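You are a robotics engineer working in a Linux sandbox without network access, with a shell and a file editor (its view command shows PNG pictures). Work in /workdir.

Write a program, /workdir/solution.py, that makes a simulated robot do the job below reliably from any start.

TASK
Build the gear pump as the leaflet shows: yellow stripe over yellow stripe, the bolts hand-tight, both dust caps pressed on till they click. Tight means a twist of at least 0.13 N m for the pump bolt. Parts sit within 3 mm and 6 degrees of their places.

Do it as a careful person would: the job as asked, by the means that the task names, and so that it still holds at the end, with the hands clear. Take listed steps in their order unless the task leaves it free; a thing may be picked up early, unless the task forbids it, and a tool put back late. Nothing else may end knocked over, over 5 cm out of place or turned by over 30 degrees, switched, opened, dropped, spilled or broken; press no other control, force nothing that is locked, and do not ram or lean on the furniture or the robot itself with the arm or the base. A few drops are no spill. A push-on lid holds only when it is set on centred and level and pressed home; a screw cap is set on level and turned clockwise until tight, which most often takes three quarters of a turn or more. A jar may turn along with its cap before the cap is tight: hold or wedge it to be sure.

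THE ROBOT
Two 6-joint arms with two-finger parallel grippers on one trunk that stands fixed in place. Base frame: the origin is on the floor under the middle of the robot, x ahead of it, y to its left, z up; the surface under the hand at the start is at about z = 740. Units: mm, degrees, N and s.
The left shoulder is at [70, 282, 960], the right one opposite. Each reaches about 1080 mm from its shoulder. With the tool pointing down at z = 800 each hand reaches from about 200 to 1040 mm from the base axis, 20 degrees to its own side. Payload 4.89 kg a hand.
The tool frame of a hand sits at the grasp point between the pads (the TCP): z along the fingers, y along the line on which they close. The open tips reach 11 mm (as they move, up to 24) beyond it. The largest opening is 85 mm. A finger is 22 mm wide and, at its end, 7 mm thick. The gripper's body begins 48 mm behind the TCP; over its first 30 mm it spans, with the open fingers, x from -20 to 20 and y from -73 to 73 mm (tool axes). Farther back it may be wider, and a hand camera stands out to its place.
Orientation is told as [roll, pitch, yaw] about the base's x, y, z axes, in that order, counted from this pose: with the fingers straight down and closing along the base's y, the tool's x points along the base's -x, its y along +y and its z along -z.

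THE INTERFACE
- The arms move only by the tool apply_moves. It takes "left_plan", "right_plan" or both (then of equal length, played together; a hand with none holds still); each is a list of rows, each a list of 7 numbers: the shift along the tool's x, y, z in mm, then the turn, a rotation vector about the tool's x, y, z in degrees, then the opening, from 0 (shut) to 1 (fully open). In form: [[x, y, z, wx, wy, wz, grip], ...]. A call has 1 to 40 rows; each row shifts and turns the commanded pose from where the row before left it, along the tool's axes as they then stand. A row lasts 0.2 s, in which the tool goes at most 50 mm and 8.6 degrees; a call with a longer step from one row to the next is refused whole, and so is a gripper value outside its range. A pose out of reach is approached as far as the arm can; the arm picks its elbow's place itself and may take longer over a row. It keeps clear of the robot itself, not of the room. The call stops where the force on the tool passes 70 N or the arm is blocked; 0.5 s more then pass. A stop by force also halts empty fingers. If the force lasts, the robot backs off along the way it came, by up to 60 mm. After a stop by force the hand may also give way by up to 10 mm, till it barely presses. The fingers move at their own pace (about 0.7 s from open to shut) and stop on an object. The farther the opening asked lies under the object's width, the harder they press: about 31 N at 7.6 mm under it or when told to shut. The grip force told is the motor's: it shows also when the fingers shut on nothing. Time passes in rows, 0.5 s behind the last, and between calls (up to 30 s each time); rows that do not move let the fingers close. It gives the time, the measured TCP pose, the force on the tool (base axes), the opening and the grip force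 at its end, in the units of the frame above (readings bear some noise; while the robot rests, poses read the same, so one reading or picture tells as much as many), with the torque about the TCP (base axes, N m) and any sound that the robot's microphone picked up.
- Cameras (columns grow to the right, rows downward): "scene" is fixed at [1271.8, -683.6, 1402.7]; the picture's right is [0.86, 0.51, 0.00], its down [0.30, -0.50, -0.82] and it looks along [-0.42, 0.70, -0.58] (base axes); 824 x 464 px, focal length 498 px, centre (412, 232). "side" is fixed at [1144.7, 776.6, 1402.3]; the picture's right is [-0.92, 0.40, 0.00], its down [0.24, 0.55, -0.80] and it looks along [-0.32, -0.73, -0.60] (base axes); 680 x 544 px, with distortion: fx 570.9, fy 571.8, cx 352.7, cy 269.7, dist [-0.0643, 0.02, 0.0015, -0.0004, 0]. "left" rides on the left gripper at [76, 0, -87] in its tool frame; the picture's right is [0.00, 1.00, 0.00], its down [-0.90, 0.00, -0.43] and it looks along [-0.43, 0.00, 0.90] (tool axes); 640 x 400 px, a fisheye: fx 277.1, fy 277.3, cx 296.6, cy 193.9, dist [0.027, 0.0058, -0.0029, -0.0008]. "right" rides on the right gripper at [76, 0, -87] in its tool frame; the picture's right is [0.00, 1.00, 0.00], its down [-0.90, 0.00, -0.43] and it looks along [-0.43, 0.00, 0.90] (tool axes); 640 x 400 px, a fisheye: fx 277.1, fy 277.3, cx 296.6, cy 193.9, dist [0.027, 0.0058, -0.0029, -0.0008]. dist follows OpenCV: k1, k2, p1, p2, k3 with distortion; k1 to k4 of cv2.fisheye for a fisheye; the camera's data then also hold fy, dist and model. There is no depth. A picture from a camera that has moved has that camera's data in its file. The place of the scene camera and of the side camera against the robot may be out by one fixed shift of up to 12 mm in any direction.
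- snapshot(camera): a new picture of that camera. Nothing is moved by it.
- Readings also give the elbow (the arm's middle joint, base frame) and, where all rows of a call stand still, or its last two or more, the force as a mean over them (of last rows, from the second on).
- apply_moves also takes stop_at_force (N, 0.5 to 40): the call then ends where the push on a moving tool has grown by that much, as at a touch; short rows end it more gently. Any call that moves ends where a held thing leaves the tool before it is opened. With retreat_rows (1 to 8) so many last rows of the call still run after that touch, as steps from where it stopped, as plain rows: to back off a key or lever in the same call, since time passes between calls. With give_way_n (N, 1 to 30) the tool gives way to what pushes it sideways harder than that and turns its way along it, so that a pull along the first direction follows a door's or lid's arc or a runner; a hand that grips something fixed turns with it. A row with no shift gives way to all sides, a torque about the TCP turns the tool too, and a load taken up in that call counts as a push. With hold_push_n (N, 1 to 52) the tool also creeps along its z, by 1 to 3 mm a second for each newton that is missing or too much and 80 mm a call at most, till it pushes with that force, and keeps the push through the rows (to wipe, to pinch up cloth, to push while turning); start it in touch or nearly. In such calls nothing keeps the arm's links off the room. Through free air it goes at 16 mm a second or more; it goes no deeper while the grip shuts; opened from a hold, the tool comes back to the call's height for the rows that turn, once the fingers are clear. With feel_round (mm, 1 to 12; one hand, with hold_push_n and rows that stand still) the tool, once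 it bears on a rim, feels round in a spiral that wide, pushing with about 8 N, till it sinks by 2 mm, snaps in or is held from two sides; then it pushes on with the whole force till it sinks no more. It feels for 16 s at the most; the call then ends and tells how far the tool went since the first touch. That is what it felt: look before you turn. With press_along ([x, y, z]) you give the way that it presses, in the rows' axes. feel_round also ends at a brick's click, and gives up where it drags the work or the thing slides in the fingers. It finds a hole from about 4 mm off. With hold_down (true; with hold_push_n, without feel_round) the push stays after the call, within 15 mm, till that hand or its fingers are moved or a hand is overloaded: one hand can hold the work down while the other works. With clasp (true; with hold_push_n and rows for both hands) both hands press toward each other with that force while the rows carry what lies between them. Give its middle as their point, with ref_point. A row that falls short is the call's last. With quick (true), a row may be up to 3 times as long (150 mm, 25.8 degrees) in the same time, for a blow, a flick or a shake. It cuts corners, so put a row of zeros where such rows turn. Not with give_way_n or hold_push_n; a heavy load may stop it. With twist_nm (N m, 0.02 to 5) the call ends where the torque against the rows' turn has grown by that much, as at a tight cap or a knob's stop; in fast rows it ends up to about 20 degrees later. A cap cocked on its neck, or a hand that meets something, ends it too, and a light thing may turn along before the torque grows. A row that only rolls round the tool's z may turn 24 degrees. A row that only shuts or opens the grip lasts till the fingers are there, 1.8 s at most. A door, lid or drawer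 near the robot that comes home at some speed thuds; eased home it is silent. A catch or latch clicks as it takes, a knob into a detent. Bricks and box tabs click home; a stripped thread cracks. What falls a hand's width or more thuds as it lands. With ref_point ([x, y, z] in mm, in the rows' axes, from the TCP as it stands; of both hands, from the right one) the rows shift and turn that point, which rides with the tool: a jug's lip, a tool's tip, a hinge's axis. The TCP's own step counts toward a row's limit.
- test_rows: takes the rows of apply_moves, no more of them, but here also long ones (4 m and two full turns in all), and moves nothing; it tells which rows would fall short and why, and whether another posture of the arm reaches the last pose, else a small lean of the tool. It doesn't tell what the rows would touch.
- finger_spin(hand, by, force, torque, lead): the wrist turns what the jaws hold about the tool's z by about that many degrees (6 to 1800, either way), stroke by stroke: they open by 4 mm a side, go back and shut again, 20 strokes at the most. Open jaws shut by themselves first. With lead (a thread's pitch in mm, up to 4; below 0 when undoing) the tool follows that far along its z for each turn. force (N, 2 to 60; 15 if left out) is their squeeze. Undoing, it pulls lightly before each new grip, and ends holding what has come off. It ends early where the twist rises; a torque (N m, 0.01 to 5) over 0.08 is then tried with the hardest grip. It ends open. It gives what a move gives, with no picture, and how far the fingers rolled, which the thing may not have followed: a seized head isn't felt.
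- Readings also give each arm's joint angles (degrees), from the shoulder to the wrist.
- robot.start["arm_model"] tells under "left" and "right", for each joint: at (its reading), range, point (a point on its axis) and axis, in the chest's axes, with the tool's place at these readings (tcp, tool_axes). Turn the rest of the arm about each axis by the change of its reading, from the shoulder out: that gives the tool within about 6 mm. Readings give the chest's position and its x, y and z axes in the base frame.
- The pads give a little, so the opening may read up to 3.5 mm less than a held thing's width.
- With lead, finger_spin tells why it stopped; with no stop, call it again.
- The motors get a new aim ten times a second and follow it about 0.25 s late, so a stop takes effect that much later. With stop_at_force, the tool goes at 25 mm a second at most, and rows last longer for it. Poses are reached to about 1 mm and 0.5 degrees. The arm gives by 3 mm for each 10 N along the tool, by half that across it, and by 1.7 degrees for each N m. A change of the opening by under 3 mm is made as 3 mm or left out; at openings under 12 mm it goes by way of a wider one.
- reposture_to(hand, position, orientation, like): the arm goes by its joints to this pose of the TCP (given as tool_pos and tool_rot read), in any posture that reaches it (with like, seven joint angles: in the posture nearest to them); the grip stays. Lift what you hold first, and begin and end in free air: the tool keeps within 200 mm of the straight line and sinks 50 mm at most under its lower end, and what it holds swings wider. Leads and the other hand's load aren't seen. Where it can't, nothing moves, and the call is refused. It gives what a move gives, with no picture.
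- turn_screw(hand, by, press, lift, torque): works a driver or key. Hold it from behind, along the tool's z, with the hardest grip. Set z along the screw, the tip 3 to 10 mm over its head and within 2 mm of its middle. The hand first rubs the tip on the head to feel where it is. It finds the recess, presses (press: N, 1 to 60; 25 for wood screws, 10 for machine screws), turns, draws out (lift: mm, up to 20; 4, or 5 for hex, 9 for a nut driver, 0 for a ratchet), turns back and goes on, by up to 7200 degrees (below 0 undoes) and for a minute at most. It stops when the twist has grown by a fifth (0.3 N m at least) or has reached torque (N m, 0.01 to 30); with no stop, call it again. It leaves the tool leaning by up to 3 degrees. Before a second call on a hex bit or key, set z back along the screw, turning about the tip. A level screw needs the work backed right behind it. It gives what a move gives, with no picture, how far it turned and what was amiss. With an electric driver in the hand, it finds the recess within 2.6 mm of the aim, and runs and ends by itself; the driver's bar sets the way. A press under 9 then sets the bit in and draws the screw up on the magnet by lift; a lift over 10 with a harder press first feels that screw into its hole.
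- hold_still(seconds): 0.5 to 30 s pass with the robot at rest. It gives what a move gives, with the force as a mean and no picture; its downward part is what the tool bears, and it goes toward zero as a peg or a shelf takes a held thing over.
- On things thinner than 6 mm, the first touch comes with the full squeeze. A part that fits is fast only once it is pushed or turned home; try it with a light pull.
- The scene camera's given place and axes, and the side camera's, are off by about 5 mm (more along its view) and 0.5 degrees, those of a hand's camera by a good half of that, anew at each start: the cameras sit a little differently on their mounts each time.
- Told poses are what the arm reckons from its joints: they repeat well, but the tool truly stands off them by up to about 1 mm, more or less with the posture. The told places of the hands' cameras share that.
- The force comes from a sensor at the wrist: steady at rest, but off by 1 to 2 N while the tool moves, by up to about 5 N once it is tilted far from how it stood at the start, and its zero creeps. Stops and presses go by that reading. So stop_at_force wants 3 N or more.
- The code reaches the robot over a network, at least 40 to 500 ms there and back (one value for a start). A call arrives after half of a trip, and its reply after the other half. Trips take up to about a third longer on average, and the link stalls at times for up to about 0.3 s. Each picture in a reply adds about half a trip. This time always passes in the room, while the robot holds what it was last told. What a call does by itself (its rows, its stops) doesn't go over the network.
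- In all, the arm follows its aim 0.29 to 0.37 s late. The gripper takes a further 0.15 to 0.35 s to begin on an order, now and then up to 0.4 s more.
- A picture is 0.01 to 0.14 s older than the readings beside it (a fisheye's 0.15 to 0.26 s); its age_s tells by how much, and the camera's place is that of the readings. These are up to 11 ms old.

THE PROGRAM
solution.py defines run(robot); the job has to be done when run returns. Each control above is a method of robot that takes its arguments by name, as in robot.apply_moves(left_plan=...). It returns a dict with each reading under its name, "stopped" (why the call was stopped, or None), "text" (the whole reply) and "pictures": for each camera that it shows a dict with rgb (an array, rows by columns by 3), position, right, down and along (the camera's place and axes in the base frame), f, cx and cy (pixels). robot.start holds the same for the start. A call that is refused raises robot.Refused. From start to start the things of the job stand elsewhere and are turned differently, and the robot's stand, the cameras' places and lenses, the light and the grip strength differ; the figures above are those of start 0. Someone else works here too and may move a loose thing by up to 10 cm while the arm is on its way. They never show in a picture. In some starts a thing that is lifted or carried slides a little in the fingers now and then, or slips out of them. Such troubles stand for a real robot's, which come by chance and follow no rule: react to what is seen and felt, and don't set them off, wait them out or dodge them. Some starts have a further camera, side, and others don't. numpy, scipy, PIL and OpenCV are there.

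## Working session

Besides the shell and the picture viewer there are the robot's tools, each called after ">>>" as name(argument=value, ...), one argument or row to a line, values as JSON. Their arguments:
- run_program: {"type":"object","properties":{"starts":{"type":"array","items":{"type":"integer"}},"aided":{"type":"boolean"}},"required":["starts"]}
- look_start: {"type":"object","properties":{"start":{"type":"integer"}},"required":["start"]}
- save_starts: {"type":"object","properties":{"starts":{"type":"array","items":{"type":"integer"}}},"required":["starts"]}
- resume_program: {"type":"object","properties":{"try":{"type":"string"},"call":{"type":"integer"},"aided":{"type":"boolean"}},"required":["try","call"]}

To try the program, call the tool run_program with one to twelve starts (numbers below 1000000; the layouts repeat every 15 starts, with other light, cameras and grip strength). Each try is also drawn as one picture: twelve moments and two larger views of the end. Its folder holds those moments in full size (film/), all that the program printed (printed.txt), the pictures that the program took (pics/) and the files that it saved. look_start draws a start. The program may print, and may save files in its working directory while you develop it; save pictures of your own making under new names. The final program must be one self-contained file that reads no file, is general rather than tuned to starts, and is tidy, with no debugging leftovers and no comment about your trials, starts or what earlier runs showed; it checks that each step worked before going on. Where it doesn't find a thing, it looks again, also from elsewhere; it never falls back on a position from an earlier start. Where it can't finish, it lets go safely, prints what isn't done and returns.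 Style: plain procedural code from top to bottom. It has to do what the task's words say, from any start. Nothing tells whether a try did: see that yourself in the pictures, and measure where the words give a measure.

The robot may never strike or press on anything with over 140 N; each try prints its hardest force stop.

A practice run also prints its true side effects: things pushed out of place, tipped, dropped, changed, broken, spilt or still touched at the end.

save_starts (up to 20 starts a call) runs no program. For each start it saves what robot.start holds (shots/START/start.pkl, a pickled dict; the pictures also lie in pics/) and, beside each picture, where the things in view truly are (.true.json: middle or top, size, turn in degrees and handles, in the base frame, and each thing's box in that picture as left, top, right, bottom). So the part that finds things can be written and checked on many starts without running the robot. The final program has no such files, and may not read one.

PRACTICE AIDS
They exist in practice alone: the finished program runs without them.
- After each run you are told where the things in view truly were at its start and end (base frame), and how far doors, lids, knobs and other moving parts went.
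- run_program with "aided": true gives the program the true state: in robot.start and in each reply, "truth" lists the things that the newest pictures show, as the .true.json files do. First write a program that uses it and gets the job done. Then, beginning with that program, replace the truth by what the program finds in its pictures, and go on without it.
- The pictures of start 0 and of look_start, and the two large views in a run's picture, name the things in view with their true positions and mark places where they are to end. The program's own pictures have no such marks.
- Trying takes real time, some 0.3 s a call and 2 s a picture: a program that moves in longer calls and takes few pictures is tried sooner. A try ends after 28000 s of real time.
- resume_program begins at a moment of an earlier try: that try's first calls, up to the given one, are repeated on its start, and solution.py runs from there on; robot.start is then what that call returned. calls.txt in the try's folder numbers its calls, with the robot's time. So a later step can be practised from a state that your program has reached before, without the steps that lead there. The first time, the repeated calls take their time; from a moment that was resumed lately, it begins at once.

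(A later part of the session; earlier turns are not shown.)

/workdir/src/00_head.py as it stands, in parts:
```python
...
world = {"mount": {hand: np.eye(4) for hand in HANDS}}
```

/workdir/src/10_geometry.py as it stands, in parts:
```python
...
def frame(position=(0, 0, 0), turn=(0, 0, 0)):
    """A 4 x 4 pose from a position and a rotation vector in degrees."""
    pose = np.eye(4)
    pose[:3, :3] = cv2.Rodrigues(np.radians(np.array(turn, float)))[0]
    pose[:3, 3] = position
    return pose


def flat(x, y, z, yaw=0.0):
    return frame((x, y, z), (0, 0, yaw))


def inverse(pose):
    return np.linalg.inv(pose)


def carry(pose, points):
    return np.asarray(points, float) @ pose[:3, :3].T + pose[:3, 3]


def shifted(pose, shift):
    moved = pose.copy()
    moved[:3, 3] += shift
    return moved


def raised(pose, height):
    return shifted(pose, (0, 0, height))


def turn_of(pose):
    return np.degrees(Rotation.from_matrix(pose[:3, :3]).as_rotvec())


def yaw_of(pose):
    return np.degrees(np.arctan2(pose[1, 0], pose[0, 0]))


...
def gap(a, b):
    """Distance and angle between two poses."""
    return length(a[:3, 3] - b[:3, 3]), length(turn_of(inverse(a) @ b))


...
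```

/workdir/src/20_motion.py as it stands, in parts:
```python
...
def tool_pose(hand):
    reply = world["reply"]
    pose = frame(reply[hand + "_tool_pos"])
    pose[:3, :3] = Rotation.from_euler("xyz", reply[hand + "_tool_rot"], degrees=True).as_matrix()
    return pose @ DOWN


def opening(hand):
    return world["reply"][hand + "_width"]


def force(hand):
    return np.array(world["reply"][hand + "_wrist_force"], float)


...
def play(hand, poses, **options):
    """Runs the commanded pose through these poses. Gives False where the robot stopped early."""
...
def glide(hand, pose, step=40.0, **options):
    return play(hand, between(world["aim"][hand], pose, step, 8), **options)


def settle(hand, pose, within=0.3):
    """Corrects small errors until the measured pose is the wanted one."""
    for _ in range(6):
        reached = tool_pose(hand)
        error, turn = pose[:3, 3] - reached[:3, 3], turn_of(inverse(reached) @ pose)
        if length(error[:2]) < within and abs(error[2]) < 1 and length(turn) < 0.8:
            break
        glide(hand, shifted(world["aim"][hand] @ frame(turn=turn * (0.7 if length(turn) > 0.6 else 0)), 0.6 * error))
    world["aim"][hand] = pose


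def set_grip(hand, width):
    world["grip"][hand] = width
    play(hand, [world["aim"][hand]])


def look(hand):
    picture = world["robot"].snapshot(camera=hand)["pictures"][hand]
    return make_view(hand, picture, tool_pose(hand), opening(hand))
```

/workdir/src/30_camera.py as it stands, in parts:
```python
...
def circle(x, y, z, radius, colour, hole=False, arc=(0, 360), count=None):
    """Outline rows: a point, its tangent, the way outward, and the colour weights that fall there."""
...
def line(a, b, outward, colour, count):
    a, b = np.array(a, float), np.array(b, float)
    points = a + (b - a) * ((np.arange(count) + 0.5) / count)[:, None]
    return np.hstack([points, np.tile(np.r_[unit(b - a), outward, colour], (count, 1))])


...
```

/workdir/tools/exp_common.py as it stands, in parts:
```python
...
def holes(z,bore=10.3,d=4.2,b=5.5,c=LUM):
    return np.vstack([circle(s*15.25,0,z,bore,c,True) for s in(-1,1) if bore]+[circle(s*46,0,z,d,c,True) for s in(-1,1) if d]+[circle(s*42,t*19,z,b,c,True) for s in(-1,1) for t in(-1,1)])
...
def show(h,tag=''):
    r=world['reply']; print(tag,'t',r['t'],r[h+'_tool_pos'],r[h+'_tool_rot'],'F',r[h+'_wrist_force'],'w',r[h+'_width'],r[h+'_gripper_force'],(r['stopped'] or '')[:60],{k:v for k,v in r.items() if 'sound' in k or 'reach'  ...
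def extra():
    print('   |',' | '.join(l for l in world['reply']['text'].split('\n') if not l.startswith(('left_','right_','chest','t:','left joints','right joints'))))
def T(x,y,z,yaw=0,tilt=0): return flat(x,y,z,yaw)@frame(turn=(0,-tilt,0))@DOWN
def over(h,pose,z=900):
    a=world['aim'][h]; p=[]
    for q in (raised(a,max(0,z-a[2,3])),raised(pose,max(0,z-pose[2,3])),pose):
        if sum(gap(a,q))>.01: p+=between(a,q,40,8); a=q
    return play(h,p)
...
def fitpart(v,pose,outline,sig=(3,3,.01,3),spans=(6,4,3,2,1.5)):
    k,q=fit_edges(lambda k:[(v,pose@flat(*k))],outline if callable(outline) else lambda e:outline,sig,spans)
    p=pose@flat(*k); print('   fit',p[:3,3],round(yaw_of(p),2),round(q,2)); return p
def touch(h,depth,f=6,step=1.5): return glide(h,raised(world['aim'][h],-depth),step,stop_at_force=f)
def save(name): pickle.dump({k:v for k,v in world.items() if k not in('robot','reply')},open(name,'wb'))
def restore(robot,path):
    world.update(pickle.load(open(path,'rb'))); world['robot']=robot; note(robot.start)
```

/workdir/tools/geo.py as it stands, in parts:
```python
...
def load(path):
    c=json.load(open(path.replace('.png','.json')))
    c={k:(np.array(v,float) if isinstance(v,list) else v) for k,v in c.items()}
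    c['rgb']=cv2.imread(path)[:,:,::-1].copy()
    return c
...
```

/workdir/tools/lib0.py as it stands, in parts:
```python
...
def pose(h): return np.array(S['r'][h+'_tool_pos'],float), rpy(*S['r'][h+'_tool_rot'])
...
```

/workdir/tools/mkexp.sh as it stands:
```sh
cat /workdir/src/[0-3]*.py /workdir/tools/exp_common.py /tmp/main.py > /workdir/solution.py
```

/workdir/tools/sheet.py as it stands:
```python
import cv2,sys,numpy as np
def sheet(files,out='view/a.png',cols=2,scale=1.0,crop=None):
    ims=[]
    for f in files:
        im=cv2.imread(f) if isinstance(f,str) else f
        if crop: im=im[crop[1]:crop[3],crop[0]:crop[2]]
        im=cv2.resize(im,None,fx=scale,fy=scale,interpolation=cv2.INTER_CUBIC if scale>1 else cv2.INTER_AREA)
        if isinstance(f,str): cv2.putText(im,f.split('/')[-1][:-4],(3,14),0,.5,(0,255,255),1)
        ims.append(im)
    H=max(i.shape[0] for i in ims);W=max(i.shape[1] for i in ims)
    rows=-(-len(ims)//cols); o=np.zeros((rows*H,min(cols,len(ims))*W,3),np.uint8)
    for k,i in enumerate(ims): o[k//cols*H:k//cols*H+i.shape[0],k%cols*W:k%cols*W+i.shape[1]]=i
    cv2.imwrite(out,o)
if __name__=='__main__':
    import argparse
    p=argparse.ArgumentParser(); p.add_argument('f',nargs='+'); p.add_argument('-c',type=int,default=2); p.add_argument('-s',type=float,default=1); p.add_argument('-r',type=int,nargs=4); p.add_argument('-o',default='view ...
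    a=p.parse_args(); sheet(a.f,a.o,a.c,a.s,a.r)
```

View /workdir/start0/pics/000_scene.png

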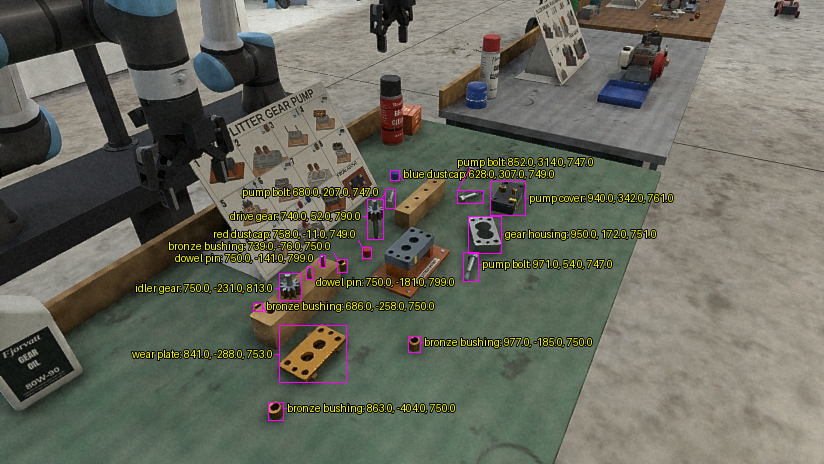

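```bash
cd /workdir; python3 tools/sheet.py runs/007_start13/pics/{034,036,039,090,112,117}_left.png -c 2 -s 1; head -c 3800 view/summ.txt; echo; python3 - <<'E'
import json
d=json.load(open('/workdir/shots/13/pics/000_scene.true.json')) 
print(json.dumps(d)[:2500])
E
```

```text
===== 0 L [623.7, 326.5, 1091.4] [0.0, 0.0, 0.0] R [662.8, -293.7, 1023.9] [0.0, 0.0, 0.0] chest [-0.0, -0.1, 960.2] [[1.0, 0.0, 0.0], [0.0, 1.0, 0.0], [0.0, 0.0, 1.0]]
    scene (464, 824, 3) [1271.8 -683.6 1402.7] 498.1 412.0 232.0 None
    right (400, 640, 3) [ 586.8 -293.9 1110.9] 277.1 296.6 193.9 fisheye
    left (400, 640, 3) [ 547.3  326.4 1178.1] 277.1 296.6 193.9 fisheye
    side (544, 680, 3) [1144.7  776.6 1402.3] 570.9 352.7 269.7 radial
       blue dust cap [628.0, 307.0, 749.0] [23.0, 23.0, 18.0] -109.0 0 [740.0, 758.0] 
       bronze bushing [686.0, -258.0, 750.0] [20.0, 20.0, 20.0] 57.0 0 [740.0, 760.0] 
       bronze bushing [739.0, -76.0, 750.0] [20.0, 20.0, 20.0] -115.0 0 [740.0, 760.0] 
       bronze bushing [863.0, -404.0, 750.0] [20.0, 20.0, 20.0] 4.0 0 [740.0, 760.0] 
       bronze bushing [977.0, -185.0, 750.0] [20.0, 20.0, 20.0] 53.0 0 [740.0, 760.0] 
       dowel pin [750.0, -181.0, 799.0] [8.0, 8.0, 50.0] 90.0 0 [774.0, 824.0] 
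       dowel pin [750.0, -141.0, 799.0] [8.0, 8.0, 50.0] 90.0 0 [774.0, 824.0] 
       drive gear [740.0, 52.0, 790.0] [36.0, 34.0, 100.0] 132.0 0 [740.0, 840.0] 
       gear housing [950.0, 172.0, 751.0] [108.0, 58.0, 22.0] 123.0 0 [740.0, 762.0] 
       idler gear [750.0, -231.0, 813.0] [36.0, 34.0, 62.0] 90.0 0 [782.0, 844.0] 
       pump bolt [680.0, 207.0, 747.0] [20.0, 20.0, 76.0] -177.0 85 [733.0, 762.0] 
       pump bolt [852.0, 314.0, 747.0] [20.0, 20.0, 76.0] -1.0 85 [733.0, 762.0] 
       pump bolt [971.0, 54.0, 747.0] [20.0, 20.0, 76.0] -9.0 85 [733.0, 762.0] 
       pump cover [940.0, 342.0, 761.0] [108.0, 58.0, 42.0] 95.0 0 [740.0, 782.0] 
       red dust cap [758.0, -11.0, 749.0] [18.0, 18.0, 18.0] -148.0 0 [740.0, 758.0] 
       wear plate [841.0, -288.0, 753.0] [108.0, 58.0, 8.0] 89.0 0 [749.0, 757.0] 
===== 1 L [532.1, 314.7, 1081.8] [0.0, 0.0, 0.0] R [539.0, -154.2, 1090.7] [0.0, 0.0, 0.0] chest [-0.0, -0.0, 959.9] [[1.0, 0.0, 0.0], [0.0, 1.0, 0.0], [0.0, 0.0, 1.0]]
    scene (464, 824, 3) [1324.2  674.9 1517. ] 499.3 412.0 232.0 None
    right (400, 640, 3) [ 462.5 -154.2 1177.4] 277.1 296.6 193.9 fisheye
    left (400, 640, 3) [ 455.5  314.9 1168.7] 277.1 296.6 193.9 fisheye
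    side (544, 680, 3) [1095.  -658.1 1516.7] 504.0 352.7 269.7 radial
       blue dust cap [702.0, 229.0, 749.0] [23.0, 23.0, 18.0] 68.0 0 [740.0, 758.0] 
       bronze bushing [669.0, -82.0, 750.0] [20.0, 20.0, 20.0] -86.0 0 [740.0, 760.0] 
       bronze bushing [675.0, -264.0, 750.0] [20.0, 20.0, 20.0] -144.0 0 [740.0, 760.0] 
       bronze bushing [714.0, -25.0, 750.0] [20.0, 20.0, 20.0] -63.0 0 [740.0, 760.0] 
       bronze bushing [971.0, -20.0, 750.0] [20.0, 20.0, 20.0] 151.0 0 [740.0, 760.0] 
       dowel pin [750.0, -181.0, 799.0] [8.0, 8.0, 50.0] 90.0 0 [774.0, 824.0] 
       dowel pin [750.0, -141.0, 799.0] [8.0, 8.0, 50.0] 90.0 0 [774.0, 824.0] 
       drive gear [911.0, -225.0, 790.0] [36.0, 34.0, 100.0] -85.0 0 [740.0, 840.0] 
       gear housing [1087.0, 161.0, 751.0] [108.0, 58.0, 22.0] -118.0 0 [740.0, 762.0] 
       idler gear [750.0, -231.0, 813.0] [36.0, 34.0, 62.0] 90.0 0 [782.0, 844.0] 
       pump bolt [647.0, 271.0, 747.0] [20.0, 20.0, 76.0] 156.0 85 [733.0, 762.0] 
       pump bolt [794.0, -45.0, 747.0] [20.0, 20.0, 76.0] -177.0 85 [731.0, 764.0] 
       pump bolt [995.0, 43.0, 747.0] [20.0, 20.0, 76.0] 132.0 85 [733.0, 762.0] 
       pump cover [963.0, 398.0, 761.0] [108.0, 58.0, 42.0] 0.0 0 [740.0, 782.0] 
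       red dust cap [678.0, 186.0, 749.0] [18.0, 18.0, 18.0] -62.0 0 [740.0, 758.0] 
       wear plate [838.0, -290.0, 753.0] [108.0, 58.0, 8.0] 90.0 0 [749.0, 757.0] 
===== 2 L [540.5, 149.4, 1071.4] [0.0, 0.0, 0.0] R [508.6, -354.4, 1080.9] [0.0, 0.0, 0.0] chest [0.1, 0.0, 960.1] [[1.0, 0.0, 0.0], [0.0, 1.0, 0.0], [0.0, 0.0, 1.0]]
    scene (464, 824, 3) [ 5
{"time_s": 0.0, "things": [{"name": "bronze bushing", "centre": [774.0, 321.0, 750.0], "size": [20.0, 20.0, 20.0], "yaw": -161.0, "tilt": 0, "foot_top_z": [740.0, 760.0], "box": [380, 353, 392, 369]}, {"name": "bronze bushing", "centre": [810.0, 244.0, 750.0], "size": [20.0, 20.0, 20.0], "yaw": -59.0, "tilt": 0, "foot_top_z": [740.0, 760.0], "box": [367, 318, 379, 333]}, {"name": "bronze bushing", "centre": [753.0, 212.0, 750.0], "size": [20.0, 20.0, 20.0], "yaw": 160.0, "tilt": 0, "foot_top_z": [740.0, 760.0], "box": [401, 307, 412, 322]}, {"name": "bronze bushing", "centre": [706.0, 128.0, 750.0], "size": [20.0, 20.0, 20.0], "yaw": -166.0, "tilt": 0, "foot_top_z": [740.0, 760.0], "box": [430, 279, 440, 292]}, {"name": "dowel pin", "centre": [950.0, 281.0, 799.0], "size": [8.0, 8.0, 50.0], "yaw": -90.0, "tilt": 0, "foot_top_z": [774.0, 824.0], "box": [282, 303, 289, 317]}, {"name": "dowel pin", "centre": [950.0, 241.0, 799.0], "size": [8.0, 8.0, 50.0], "yaw": -90.0, "tilt": 0, "foot_top_z": [774.0, 824.0], "box": [289, 287, 296, 300]}, {"name": "drive gear", "centre": [626.0, 166.0, 790.0], "size": [36.0, 34.0, 100.0], "yaw": 102.0, "tilt": 0, "foot_top_z": [740.0, 840.0], "box": [468, 265, 489, 308]}, {"name": "idler gear", "centre": [950.0, 331.0, 813.0], "size": [36.0, 34.0, 62.0], "yaw": -90.0, "tilt": 0, "foot_top_z": [782.0, 844.0], "box": [264, 316, 289, 345]}, {"name": "wear plate", "centre": [864.0, 398.0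, 753.0], "size": [108.0, 58.0, 8.0], "yaw": -93.0, "tilt": 0, "foot_top_z": [749.0, 757.0], "box": [293, 363, 348, 429]}, {"name": "gear housing", "centre": [663.0, 5.0, 751.0], "size": [108.0, 58.0, 22.0], "yaw": 95.0, "tilt": 0, "foot_top_z": [740.0, 762.0], "box": [445, 229, 475, 268]}, {"name": "pump cover", "centre": [1025.0, -333.0, 761.0], "size": [108.0, 58.0, 42.0], "yaw": -94.0, "tilt": 0, "foot_top_z": [740.0, 782.0], "box": [313, 146, 345, 176]}, {"name": "blue dust cap", "centre": [735.0, 1.0, 749.0], "size": [23.0, 23.0, 18.0], "yaw": 97.0, "tilt": 0, "foot_top_z": [740.0, 758.0], "box": [421, 239, 431, 251]}, {"name": "red dust cap", "centre": [759.0, -364.0, 749.0], "size": [18.0, 18.0, 18.0], "yaw": -133.0, "tilt": 0, "foot_top_z": [740.0, 758.0], "box": [425, 157, 431, 166]}, {"name": "pump bolt", "centre": [822.0, -127.0, 747.0], "size": [20.0, 20.0, 76.0], "yaw": -55.0, "tilt": 85, "foot_top_z": [733.0, 762.0], "box": [380, 202, 406, 219]}, {"name": "pump bolt", "centre": [829.0, -50.0, 747.0], "size": [20.0, 20.0, 76.0], "ya
```

View /workdir/view/a.png

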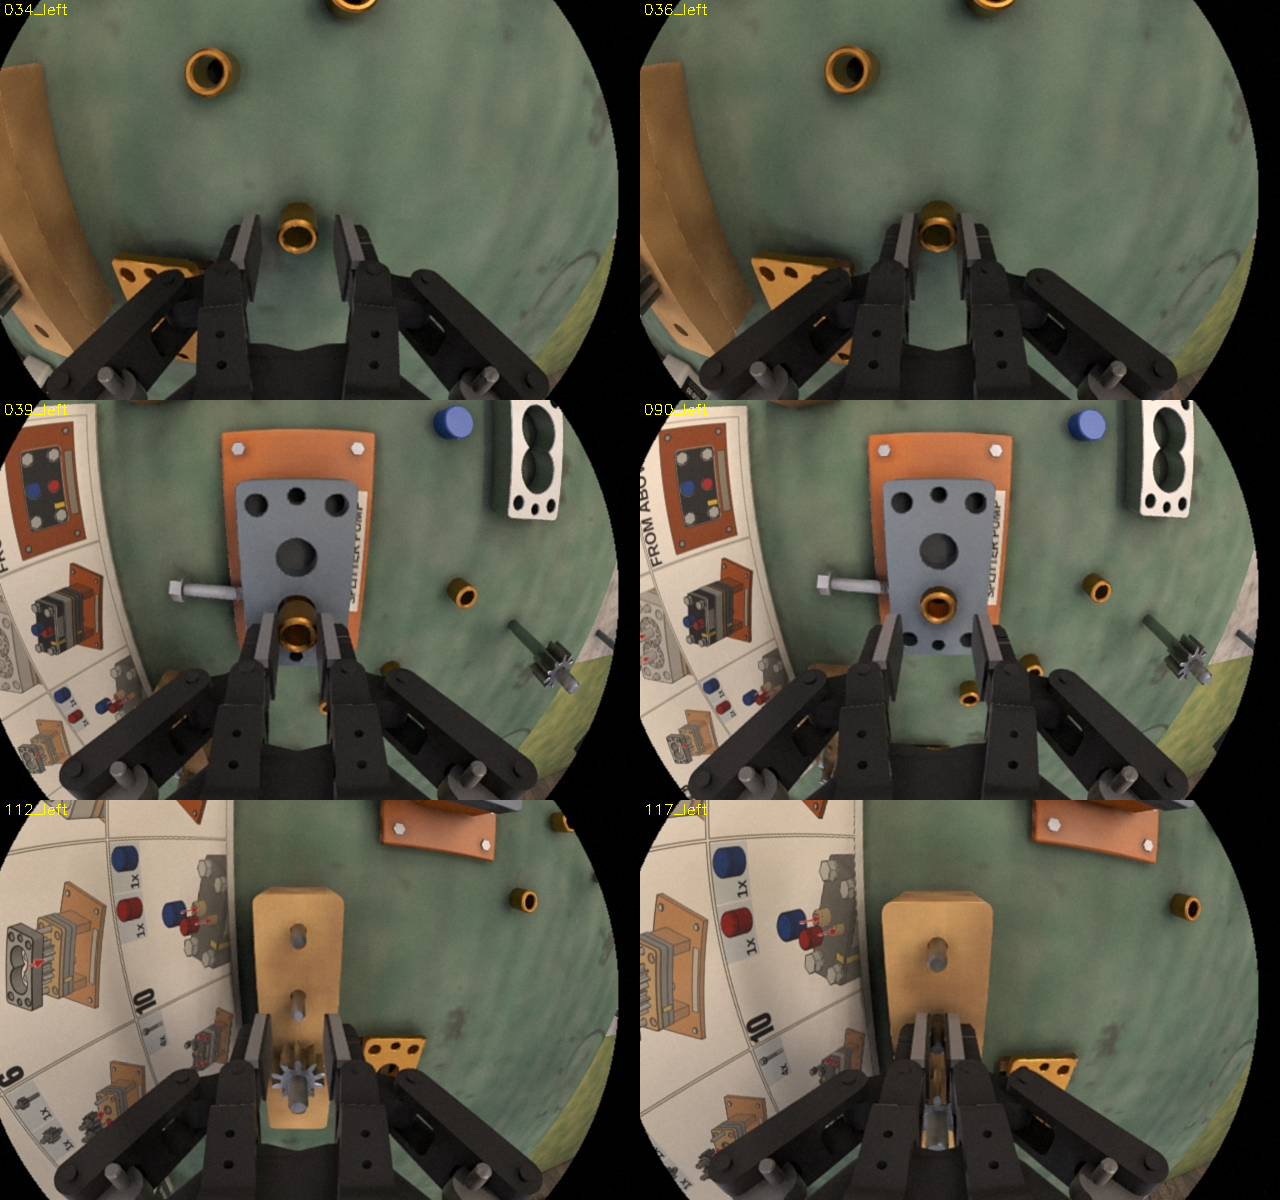

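```bash
cd /workdir; cat >> tools/exp_common.py <<'E'
def capture(h,at,depth,offs,f=8):
    for dx,dy in offs:
        p=shifted(at,(dx,dy,0)); glide(h,p); settle(h,p); e=tool_pose(h)[:3,3]-at[:3,3]
        touch(h,depth,f); r=tool_pose(h)[:3,3]-at[:3,3]; print('   off',e[:2],'->',r,force(h),opening(h),world['reply']['t'])
def truth(*names):
    r=world['robot'].snapshot(camera='scene')
    for t in r.get('truth',[]):
        if any(n in t['name'] for n in names): print('   T',t['name'],t['centre'],t['yaw'],t['tilt'],t['foot_top_z'])
def rect(z,c): return np.vstack([line((-48,s*29,z),(48,s*29,z),(0,s,0),c,20) for s in(-1,1)]+[line((s*54,-22,z),(s*54,22,z),(s,0,0),c,10) for s in(-1,1)])
E
cat > /tmp/main.py <<'E'
def run(robot):
    restore(robot,'/workdir/runs/007_start13/w.pkl'); h='left'; P=world['pump']; print(P[:3,3],yaw_of(P))
    world['aim'][h]=tool_pose(h)
    wear=np.vstack([holes(8,10.7,4.4,5.6,RED)])
    world['grip'][h]=74; over(h,T(864,398,830,87),890); b=fitpart(look(h),flat(864,398,749,-93),wear)
    g=T(b[0,3],b[1,3],749+1+19.6,yaw_of(b)+180); glide(h,g,10); settle(h,g); b=fitpart(look(h),b,wear)
    set_grip(h,0); show(h,'grip'); b=fitpart(look(h),b,wear); 
    glide(h,raised(g,30),8); show(h,'lifted'); b=fitpart(look(h),raised(b,30),wear,(3,3,3,3)); held=inverse(tool_pose(h))@b; print(held[:3,3])
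    tgt=raised(P,102)@inverse(held)
    over(h,tgt,890); show(h,'over'); v=look(h); fitpart(v,tool_pose(h)@held,wear,(3,3,3,3))
    capture(h,tgt,8,[(2,0),(1.3,0),(.8,0),(0,2),(0,1.3),(0,.8),(.4,0),(0,0)])
    touch(h,40,15); show(h,'down'); extra(); look(h); set_grip(h,72); glide(h,raised(world['aim'][h],50)); look(h); truth('wear','dowel')
    save('w1.pkl')
    world['grip'][h]=30; over(h,T(950,331,880,90),900); look(h)
    g=T(950,331,844-14+24.3,90); glide(h,g,10); settle(h,g); look(h); set_grip(h,0); show(h,'grip'); look(h)
    glide(h,raised(g,40),8); show(h,'lifted'); look(h)
    c=carry(P,(15.25,0,0)); tgt=T(c[0],c[1],810+2+62-14+24.3,90); over(h,tgt,910); look(h)
    capture(h,tgt,8,[(2,0),(1.3,0),(.8,0),(0,2),(0,1.3),(0,.8),(.4,0),(0,0)])
    touch(h,30,15); show(h,'down'); extra(); look(h); set_grip(h,30); glide(h,raised(world['aim'][h],40)); look(h); truth('idler')
    save('w.pkl')
E
sh tools/mkexp.sh
```

```text
(no output)
```

>>> resume_program(
  try="007_start13",
  call=162,
  aided=true,
)

```text
start 13: the program ran to its end; ended at 390 s after 137 calls; force stops 0; side effects: none; picture: runs/008_start13/film.png
truly, at the start (base frame, mm): bronze bushing middle [774.0, 321.0, 750.0], turned -161.0 degrees; bronze bushing middle [810.0, 244.0, 750.0], turned -59.0 degrees; bronze bushing middle [753.0, 212.0, 750.0], turned 160.0 degrees; bronze bushing middle [706.0, 128.0, 750.0], turned -166.0 degrees; dowel pin middle [950.0, 281.0, 799.0], turned -90.0 degrees; dowel pin middle [950.0, 241.0, 799.0], turned -90.0 degrees; drive gear middle [626.0, 166.0, 790.0], turned 102.0 degrees; idler gear middle [950.0, 331.0, 813.0], turned -90.0 degrees; wear plate middle [864.0, 398.0, 753.0], turned -93.0 degrees; gear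 housing middle [663.0, 5.0, 751.0], turned 95.0 degrees; pump cover middle [1025.0, -333.0, 761.0], turned -94.0 degrees; blue dust cap middle [735.0, 1.0, 749.0], turned 97.0 degrees; red dust cap middle [759.0, -364.0, 749.0], turned -133.0 degrees; pump bolt middle [822.0, -127.0, 747.0], turned -55.0 degrees; pump bolt middle [829.0, -50.0, 747.0], turned -97.0 degrees; pump bolt middle [864.0, -381.0, 747.0], turned -77.0 degrees
truly, at the end (base frame, mm): bronze bushing middle [840.0, 115.0, 800.0], turned -161.0 degrees; bronze bushing middle [840.0, 84.0, 800.0], turned -61.0 degrees; bronze bushing middle [753.0, 212.0, 750.0], turned 160.0 degrees; bronze bushing middle [706.0, 128.0, 750.0], turned -166.0 degrees; dowel pin middle [840.0, 146.0, 815.0], turned -90.0 degrees; dowel pin middle [840.0, 54.0, 815.0], turned -95.0 degrees; drive gear middle [626.0, 166.0, 790.0], turned 102.0 degrees; idler gear middle [840.0, 85.0, 823.0], turned -90.0 degrees; wear plate middle [841.0, 100.0, 806.0], turned -90.0 degrees; gear housing middle [663.0, 5.0, 751.0], turned 95.0 degrees; pump cover middle [1025.0, -333.0, 761.0], turned -94.0 degrees; blue dust cap middle [735.0, 1.0, 749.0], turned 97.0 degrees; red dust cap middle [759.0, -364.0, 749.0], turned -133.0 degrees; pump bolt middle [822.0, -127.0, 747.0], turned -55.0 degrees; pump bolt middle [829.0, -50.0, 747.0], turned -97.0 degrees; pump bolt middle [864.0, -381.0, 747.0], turned -77.0 degrees

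   fit [864.21 398.31 749.  ] -92.25 0.88
lifted t 235.1 [865.2, 399.9, 792.0] [2.0, 0.1, 87.8] F [0.5, -0.7, -3.9] w 58.0 42.9  
   fit [865.13 398.52 771.64] -92.58 0.84
[ 1.34 -0.69 20.35]
over t 239.0 [846.4, 102.6, 859.8] [3.7, 0.1, 90.7] F [0.3, -0.5, 4.3] w 58.0 42.3  
   fit [845.37 100.94 840.14] -89.58 0.8
   off [1.75 0.45] -> [ 1.95  0.15 -8.01] [ 0.1 -0.7 -3.3] 58.0 248.7
   off [ 1.35 -0.05] -> [ 0.65 -0.15 -7.51] [ 0.3 -0.4 -4. ] 58.0 258.1
   off [ 0.75 -0.05] -> [ 0.65 -0.05 -7.31] [ 0.6  0.4 -3.7] 58.0 261.2
   off [-0.25  1.95] -> [ 0.35  1.75 -1.71] [ 0.7 -0.4 -2.2] 58.0 268.7
   off [-0.25  0.65] -> [-0.15  1.15 -1.51] [ 0.6 -0.2 -2.1] 58.0 278.2
   off [-0.05  1.05] -> [-0.35  0.45 -5.61] [ 1.3 -0.2  2.1] 58.0 287.7
   off [ 0.25 -0.25] -> [ 0.55 -0.05 -7.61] [-0.1 -0.2 -3.7] 58.0 295.0
   off [-0.15  0.05] -> [-0.15  0.05 -8.21] [ 0.6  0.4 -3.6] 58.0 303.5
down t 309.7 [841.3, 101.6, 822.7] [1.9, 0.4, 90.1] F [0.1, -0.4, -1.2] w 58.0 41.9 stopped in row 27 (left hand): the force on the tool changed 
   | stopped in row 27 (left hand): the force on the tool changed by as much as was asked; the commanded pose now lies on the row's line, as far along as the tool got
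   T dowel pin [840.0, 146.0, 815.0] -90.0 0 [790.0, 840.0]
   T dowel pin [840.0, 54.0, 815.0] -95.0 0 [790.0, 840.0]
   T wear plate [841.0, 100.0, 806.0] -90.0 0 [802.0, 810.0]
grip t 325.1 [950.2, 330.9, 854.1] [0.4, 0.1, 90.1] F [0.4, 0.2, -0.3] w 12.1 42.8  
lifted t 327.3 [950.3, 330.7, 893.8] [0.4, 0.1, 90.1] F [0.7, -0.2, -1.6] w 12.1 42.9  
   off [2.16 0.08] -> [ 1.56  0.08 -8.4 ] [-0.9 -0.9 -1.7] 12.1 335.9
   off [1.46 0.18] -> [ 1.26 -0.12 -7.3 ] [-0.4  0.1 -1. ] 12.1 339.0
   off [0.96 0.18] -> [ 0.76  0.08 -7.1 ] [ 1.1 -0.2 -2.5] 12.1 342.1
   off [-0.54  2.08] -> [ 0.06  1.58 -7.9 ] [ 0.4 -2.5 -1.9] 12.1 351.6
   off [-0.54  0.38] -> [-0.24  0.78 -7.4 ] [ 0.7 -0.2 -0.9] 12.1 361.0
   off [-0.04  0.78] -> [-0.14  0.88 -7.3 ] [ 0.2  0.  -1.6] 12.1 364.0
   off [ 0.26 -0.22] -> [ 0.86 -0.12 -8.5 ] [ 0.3 -0.2 -1.2] 12.1 372.5
   off [ 0.06 -0.12] -> [ 0.36 -0.52 -8.  ] [ 0.1  0.2 -1. ] 12.1 381.9
down t 385.9 [840.7, 84.3, 864.3] [0.1, 0.1, 90.1] F [0.6, -0.2, 0.4] w 12.1 42.2 stopped in row 16 (left hand): the force on the tool changed 
   | stopped in row 16 (left hand): the force on the tool changed by as much as was asked; the commanded pose now lies on the row's line, as far along as the tool got
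   T idler gear [840.0, 85.0, 823.0] -90.0 0 [792.0, 854.0]
```

```bash
cd /workdir; head -12 runs/008_start13/printed.txt; ls runs/008_start13/pics/*left.png | tail -16 | xargs -n1 basename | tr '\n' ' '; sed -n 160,200p runs/008_start13/calls.txt | tr '\n' ';'
```

```text
[840.44 100.17 739.55] -90.0067595094473
   fit [864.69 398.07 749.  ] -92.7 0.97
   fit [864.54 397.72 749.  ] -92.86 0.85
grip t 233.1 [864.5, 399.2, 771.1] [0.2, -0.2, 87.8] F [-7.3, -1.9, 17.9] w 58.0 42.9  
   fit [864.21 398.31 749.  ] -92.25 0.88
lifted t 235.1 [865.2, 399.9, 792.0] [2.0, 0.1, 87.8] F [0.5, -0.7, -3.9] w 58.0 42.9  
   fit [865.13 398.52 771.64] -92.58 0.84
[ 1.34 -0.69 20.35]
over t 239.0 [846.4, 102.6, 859.8] [3.7, 0.1, 90.7] F [0.3, -0.5, 4.3] w 58.0 42.3  
   fit [845.37 100.94 840.14] -89.58 0.8
   off [1.75 0.45] -> [ 1.95  0.15 -8.01] [ 0.1 -0.7 -3.3] 58.0 248.7
   off [ 1.35 -0.05] -> [ 0.65 -0.15 -7.51] [ 0.3 -0.4 -4. ] 58.0 258.1
195_left.png 204_left.png 206_left.png 208_left.png 210_left.png 270_left.png 273_left.png 276_left.png 283_left.png 285_left.png 287_left.png 290_left.png 335_left.png 339_left.png 160 215.2 s apply_moves;161 216.9 s apply_moves;162 217.9 s apply_moves;163 221.3 s apply_moves;164 221.5 s snapshot;165 223.9 s apply_moves;166 225.0 s apply_moves;167 226.1 s apply_moves;168 227.1 s apply_moves;169 228.3 s apply_moves;170 229.3 s apply_moves;171 230.4 s apply_moves;172 230.6 s snapshot;173 233.1 s apply_moves;174 233.4 s snapshot;175 235.1 s apply_moves;176 235.4 s snapshot;177 239.0 s apply_moves;178 239.2 s snapshot;179 240.4 s apply_moves;180 241.4 s apply_moves;181 242.4 s apply_moves;182 243.5 s apply_moves;183 244.6 s apply_moves;184 245.6 s apply_moves;185 246.7 s apply_moves;186 248.7 s apply_moves;187 249.8 s apply_moves;188 250.8 s apply_moves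;189 251.9 s apply_moves;190 252.9 s apply_moves;191 254.0 s apply_moves;192 255.0 s apply_moves;193 256.1 s apply_moves;194 258.1 s apply_moves;195 259.2 s apply_moves;196 261.2 s apply_moves;197 262.5 s apply_moves;198 263.6 s apply_moves;199 264.6 s apply_moves;200 265.7 s apply_moves;
```

```bash
cd /workdir; python3 tools/sheet.py runs/008_start13/pics/{195,206,210,273,335,339}_left.png -c 2 -s 1
```

```text
(no output)
```

View /workdir/view/a.png

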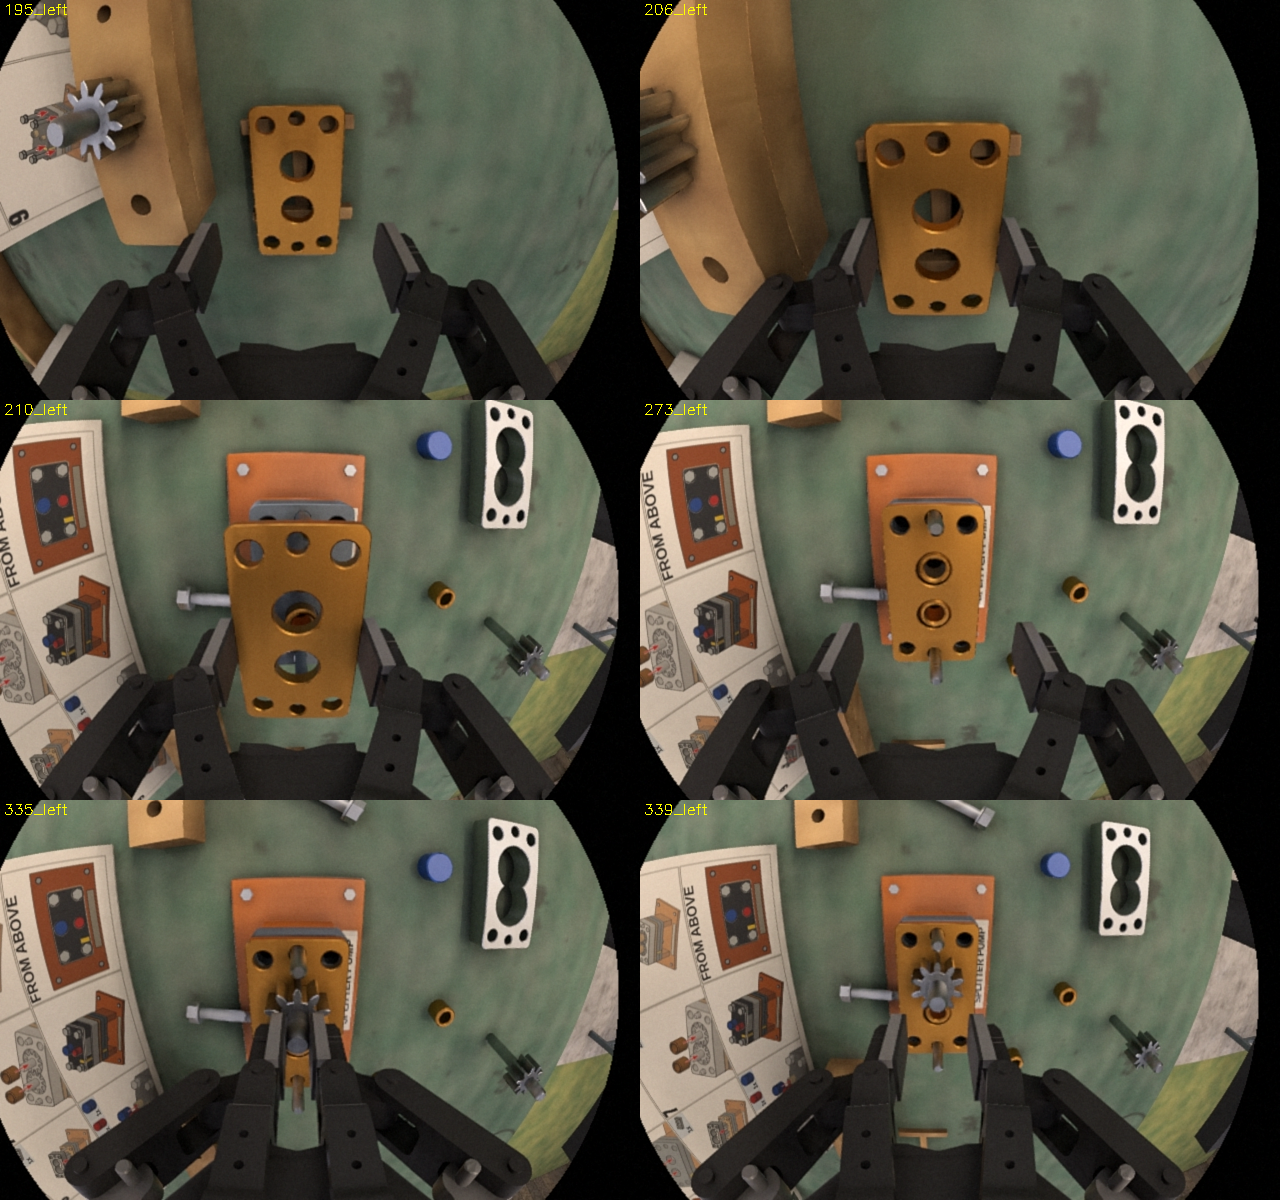

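```bash
cd /workdir
python3 - <<'E'
import re
p='/workdir/src/20_motion.py'; s=open(p).read()
a=s.index('def settle'); b=s.index('def set_grip')
s=s[:a]+'''def settle(hand, pose):
    """In free air: takes up any offset between the commanded and the measured pose."""
    for _ in range(2):
        distance, turned = gap(tool_pose(hand), pose)
        if distance < 0.9 and turned < 0.8:
            break
        world["aim"][hand] = tool_pose(hand)
        glide(hand, pose)


'''+s[b:]
open(p,'w').write(s)
E
cat >> tools/exp_common.py <<'E'
def feel(h,f=12,r=4,n=3,**kw):
    play(h,[world['aim'][h]]*n,hold_push_n=f,feel_round=r,**kw); show(h,'feel'); extra()
def up(h,d=40):
    glide(h,raised(world['aim'][h],d),10); print('   drift',tool_pose(h)[:3,3]-world['aim'][h][:3,3],turn_of(inverse(world['aim'][h])@tool_pose(h))); world['aim'][h]=tool_pose(h)
E
cat > /tmp/main.py <<'E'
def run(robot):
    restore(robot,'/workdir/runs/008_start13/w.pkl'); h='left'; P=world['pump']
    world['aim'][h]=tool_pose(h)
    world['grip'][h]=34; over(h,T(626,166,890,0),920); look(h)
    g=T(626,166,840-14+24.3,0); glide(h,g,10); settle(h,g); look(h); set_grip(h,0); show(h,'grip'); look(h)
    glide(h,raised(g,40),8); show(h,'lifted'); look(h)
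    c=carry(P,(-15.25,0,0)); tgt=T(c[0],c[1],810+2+100-14+24.3,0); over(h,tgt,990); look(h)
    touch(h,70,5); show(h,'down'); look(h); truth('gear')
    for k in range(6):
        if tool_pose(h)[2,3]<868: break
        up(h,2); glide(h,world['aim'][h]@frame(turn=(0,0,6))); touch(h,30,5); show(h,'down'); truth('drive','idler')
    look(h); set_grip(h,30); up(h); look(h); truth('gear')
    # housing
    hs=np.vstack([holes(22,0,4.4,5.6)])
    world['grip'][h]=76; over(h,T(663,5,840,95),920); b=fitpart(look(h),flat(663,5,740,95),hs)
    g=T(b[0,3],b[1,3],740+5+19.6,yaw_of(b)); glide(h,g,10); settle(h,g); b=fitpart(look(h),b,hs)
    set_grip(h,0); show(h,'grip')
    glide(h,raised(g,30),8); show(h,'lifted'); b=fitpart(look(h),raised(b,30),hs,(3,3,3,3)); held=inverse(tool_pose(h))@b; print(held[:3,3])
    tgt=P@flat(0,0,116,180)@inverse(held)
    over(h,tgt,920); settle(h,tgt); show(h,'over'); v=look(h); fitpart(v,tool_pose(h)@held,hs,(3,3,3,3))
    for d in ((2.5,0),(0,2.5),(1.5,0),(0,1.5)):
        glide(h,shifted(tgt,(*d,0))); touch(h,50,8); show(h,f'off {d}'); glide(h,raised(world['aim'][h],tgt[2,3]-world['aim'][h][2,3]),8)
    glide(h,shifted(tgt,(2,2,0))); touch(h,50,5); show(h,'touch'); feel(h,15,4); look(h); set_grip(h,72); up(h,50); look(h); truth('housing','gear')
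    ring=np.vstack([circle(0,0,20,10,RED),circle(0,0,20,6.2,RED,True)])
    for (x,y),s in (((753,212),-1),((706,128),1)):
        world['grip'][h]=36; over(h,T(x,y,800,0),920); b=fitpart(look(h),flat(x,y,740),ring)
        g=T(b[0,3],b[1,3],760-10+24.1,0); glide(h,g,10); settle(h,g); b=fitpart(look(h),b,ring)
        set_grip(h,0); show(h,'grip'); b=fitpart(look(h),b,ring); held=inverse(tool_pose(h))@b; print(held[:3,3])
        tgt=flat(*carry(P,(s*15.25,0,0))[:2],854+2,yaw_of(b))@inverse(held)
        over(h,tgt,920); settle(h,tgt); show(h,'over'); v=look(h); fitpart(v,tool_pose(h)@held,ring,(3,3,3,.01))
        if s<0:
            capture(h,tgt,8,[(2.5,0),(1.5,0),(0,2.5),(0,1.5)]); glide(h,shifted(tgt,(2.5,1.5,0))); touch(h,30,4); show(h,'touch'); feel(h,12,4)
        else: touch(h,30,10); show(h,'down')
        look(h); set_grip(h,30); up(h); look(h)
    truth('bushing'); glide(h,raised(world['aim'][h],1))
    save('w.pkl')
E
sh tools/mkexp.sh; tail -3 runs/008_start13/calls.txt
```

```text
297 388.7 s apply_moves
298 388.9 s snapshot
299 389.3 s snapshot
```

>>> resume_program(
  try="008_start13",
  call=297,
  aided=true,
)

```text
start 13: the program ran to its end; ended at 540 s after 88 calls; force stops 0; side effects: none; picture: runs/009_start13/film.png
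truly, at the start (base frame, mm): bronze bushing middle [774.0, 321.0, 750.0], turned -161.0 degrees; bronze bushing middle [810.0, 244.0, 750.0], turned -59.0 degrees; bronze bushing middle [753.0, 212.0, 750.0], turned 160.0 degrees; bronze bushing middle [706.0, 128.0, 750.0], turned -166.0 degrees; dowel pin middle [950.0, 281.0, 799.0], turned -90.0 degrees; dowel pin middle [950.0, 241.0, 799.0], turned -90.0 degrees; drive gear middle [626.0, 166.0, 790.0], turned 102.0 degrees; idler gear middle [950.0, 331.0, 813.0], turned -90.0 degrees; wear plate middle [864.0, 398.0, 753.0], turned -93.0 degrees; gear housing middle [663.0, 5.0, 751.0], turned 95.0 degrees; pump cover middle [1025.0, -333.0, 761.0], turned -94.0 degrees; blue dust cap middle [735.0, 1.0, 749.0], turned 97.0 degrees; red dust cap middle [759.0, -364.0, 749.0], turned -133.0 degrees; pump bolt middle [822.0, -127.0, 747.0], turned -55.0 degrees; pump bolt middle [829.0, -50.0, 747.0], turned -97.0 degrees; pump bolt middle [864.0, -381.0, 747.0], turned -77.0 degrees
truly, at the end (base frame, mm): bronze bushing middle [840.0, 84.0, 800.0], turned -59.0 degrees; bronze bushing middle [840.0, 116.0, 842.0], turned 162.0 degrees; bronze bushing middle [841.0, 85.0, 842.0], turned -167.0 degrees; dowel pin middle [840.0, 147.0, 815.0], turned -75.0 degrees; dowel pin middle [840.0, 54.0, 815.0], turned -90.0 degrees; drive gear middle [840.0, 116.0, 804.0], turned 102.0 degrees; idler gear middle [841.0, 85.0, 823.0], turned -86.0 degrees; wear plate middle [840.0, 100.0, 806.0], turned -90.0 degrees; gear housing middle [840.0, 104.0, 842.0], turned 90.0 degrees; pump cover middle [1025.0, -333.0, 761.0], turned -94.0 degrees; blue dust cap middle [735.0, 1.0, 749.0], turned 97.0 degrees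; red dust cap middle [759.0, -364.0, 749.0], turned -133.0 degrees; pump bolt middle [822.0, -127.0, 747.0], turned -55.0 degrees; pump bolt middle [829.0, -50.0, 747.0], turned -97.0 degrees; pump bolt middle [864.0, -381.0, 747.0], turned -77.0 degrees; pump bolt middle [899.0, 127.0, 752.0], turned -3.0 degrees
the tool changed 
touch t 464.4 [842.8, 101.7, 865.6] [-0.1, -0.2, 89.9] F [0.4, 0.3, -1.2] w 58.0 42.0 stopped in row 14 (left hand): the force on the tool changed 
feel t 481.9 [843.2, 101.5, 864.8] [-0.4, 0.2, 90.1] F [0.4, 0.6, 6.7] w 58.0 42.8  
   | the left tool went since the first touch: [-0.2, -0.2, -0.6]
   drift [-0.9  0.4 -4.4] [ 0.2  -0.1  -1.14]
   T drive gear [840.0, 115.0, 804.0] 102.0 0 [754.0, 854.0]
   T idler gear [840.0, 85.0, 823.0] -88.0 0 [792.0, 854.0]
   T gear housing [843.0, 103.0, 844.0] 91.0 10 [822.0, 865.0]
   fit [752.48 211.99 740.  ] 0.0 0.77
   fit [752.18 211.37 740.  ] 0.0 0.6
grip t 495.1 [752.1, 211.9, 774.6] [0.3, -0.1, 0.3] F [0.4, 0.2, 0.1] w 19.6 42.0  
   fit [752.11 211.56 740.  ] 0.0 0.48
[ 0.06 -0.52 34.6 ]
over t 498.1 [840.6, 116.1, 890.2] [0.4, -0.1, 0.8] F [0.6, 0.4, -1.1] w 19.6 42.8  
   fit [840.68 116.13 856.33] 0.5 0.58
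   off [2.16 0.53] -> [ 2.36  0.53 -2.3 ] [ 0.1 -0.1  0.8] 19.6 501.8
   off [1.06 0.43] -> [ 1.36  0.13 -7.8 ] [-0.2  0.  -0.6] 19.6 504.9
   off [0.16 2.33] -> [-0.34  2.63 -7.9 ] [ 0.3 -0.3 -0.2] 19.6 507.9
   off [-0.34  1.63] -> [ 0.26  1.73 -7.5 ] [-0.1 -1.  -0.1] 19.6 511.1
touch t 513.8 [842.7, 117.7, 888.4] [0.4, -0.1, 0.8] F [0.0, -0.2, 0.7] w 19.6 42.8 stopped in row 5 (left hand): the force on the tool changed  
feel t 518.5 [840.1, 116.5, 866.2] [-0.1, -0.1, 0.7] F [0.2, 0.1, 1.5] w 19.6 43.2 stopped in row 3 (left hand): it sank and bears again, or is 
   | the left tool went since the first touch: [-2.4, -1.3, -22.1] | stopped in row 3 (left hand): it sank and bears again, or is held from two sides; the commanded pose is now the measured one
   drift [ 0.5  0.6 -0.2] [ 0.4  0.  -0.5]
   fit [706.   127.43 740.  ] 0.0 0.56
   fit [705.71 128.04 740.  ] 0.0 0.69
grip t 528.5 [705.7, 127.3, 773.7] [-0.1, 0.0, -0.2] F [1.0, 0.2, -0.2] w 19.2 42.3  
   fit [705.66 127.15 740.  ] 0.0 0.56
[ 0.04 -0.09 33.7 ]
over t 531.5 [840.4, 85.4, 890.4] [-0.2, -0.1, -0.2] F [0.8, 0.1, -0.2] w 19.2 43.3  
   fit [840.03  85.66 856.47] 0.0 0.56
down t 534.7 [840.3, 85.5, 883.1] [-0.4, -0.2, -0.2] F [0.2, 0.7, 0.6] w 19.2 42.7 stopped in row 10 (left hand): the force on the tool changed 
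   drift [-0.28  0.23 -0.8 ] [ 0.3 -0.2  0. ]
   T bronze bushing [840.0, 116.0, 800.0] -159.0 0 [790.0, 810.0]
   T bronze bushing [840.0, 84.0, 800.0] -59.0 0 [790.0, 810.0]
   T bronze bushing [840.0, 116.0, 842.0] 162.0 0 [832.0, 852.0]
   T bronze bushing [841.0, 85.0, 842.0] -167.0 0 [832.0, 852.0]
```

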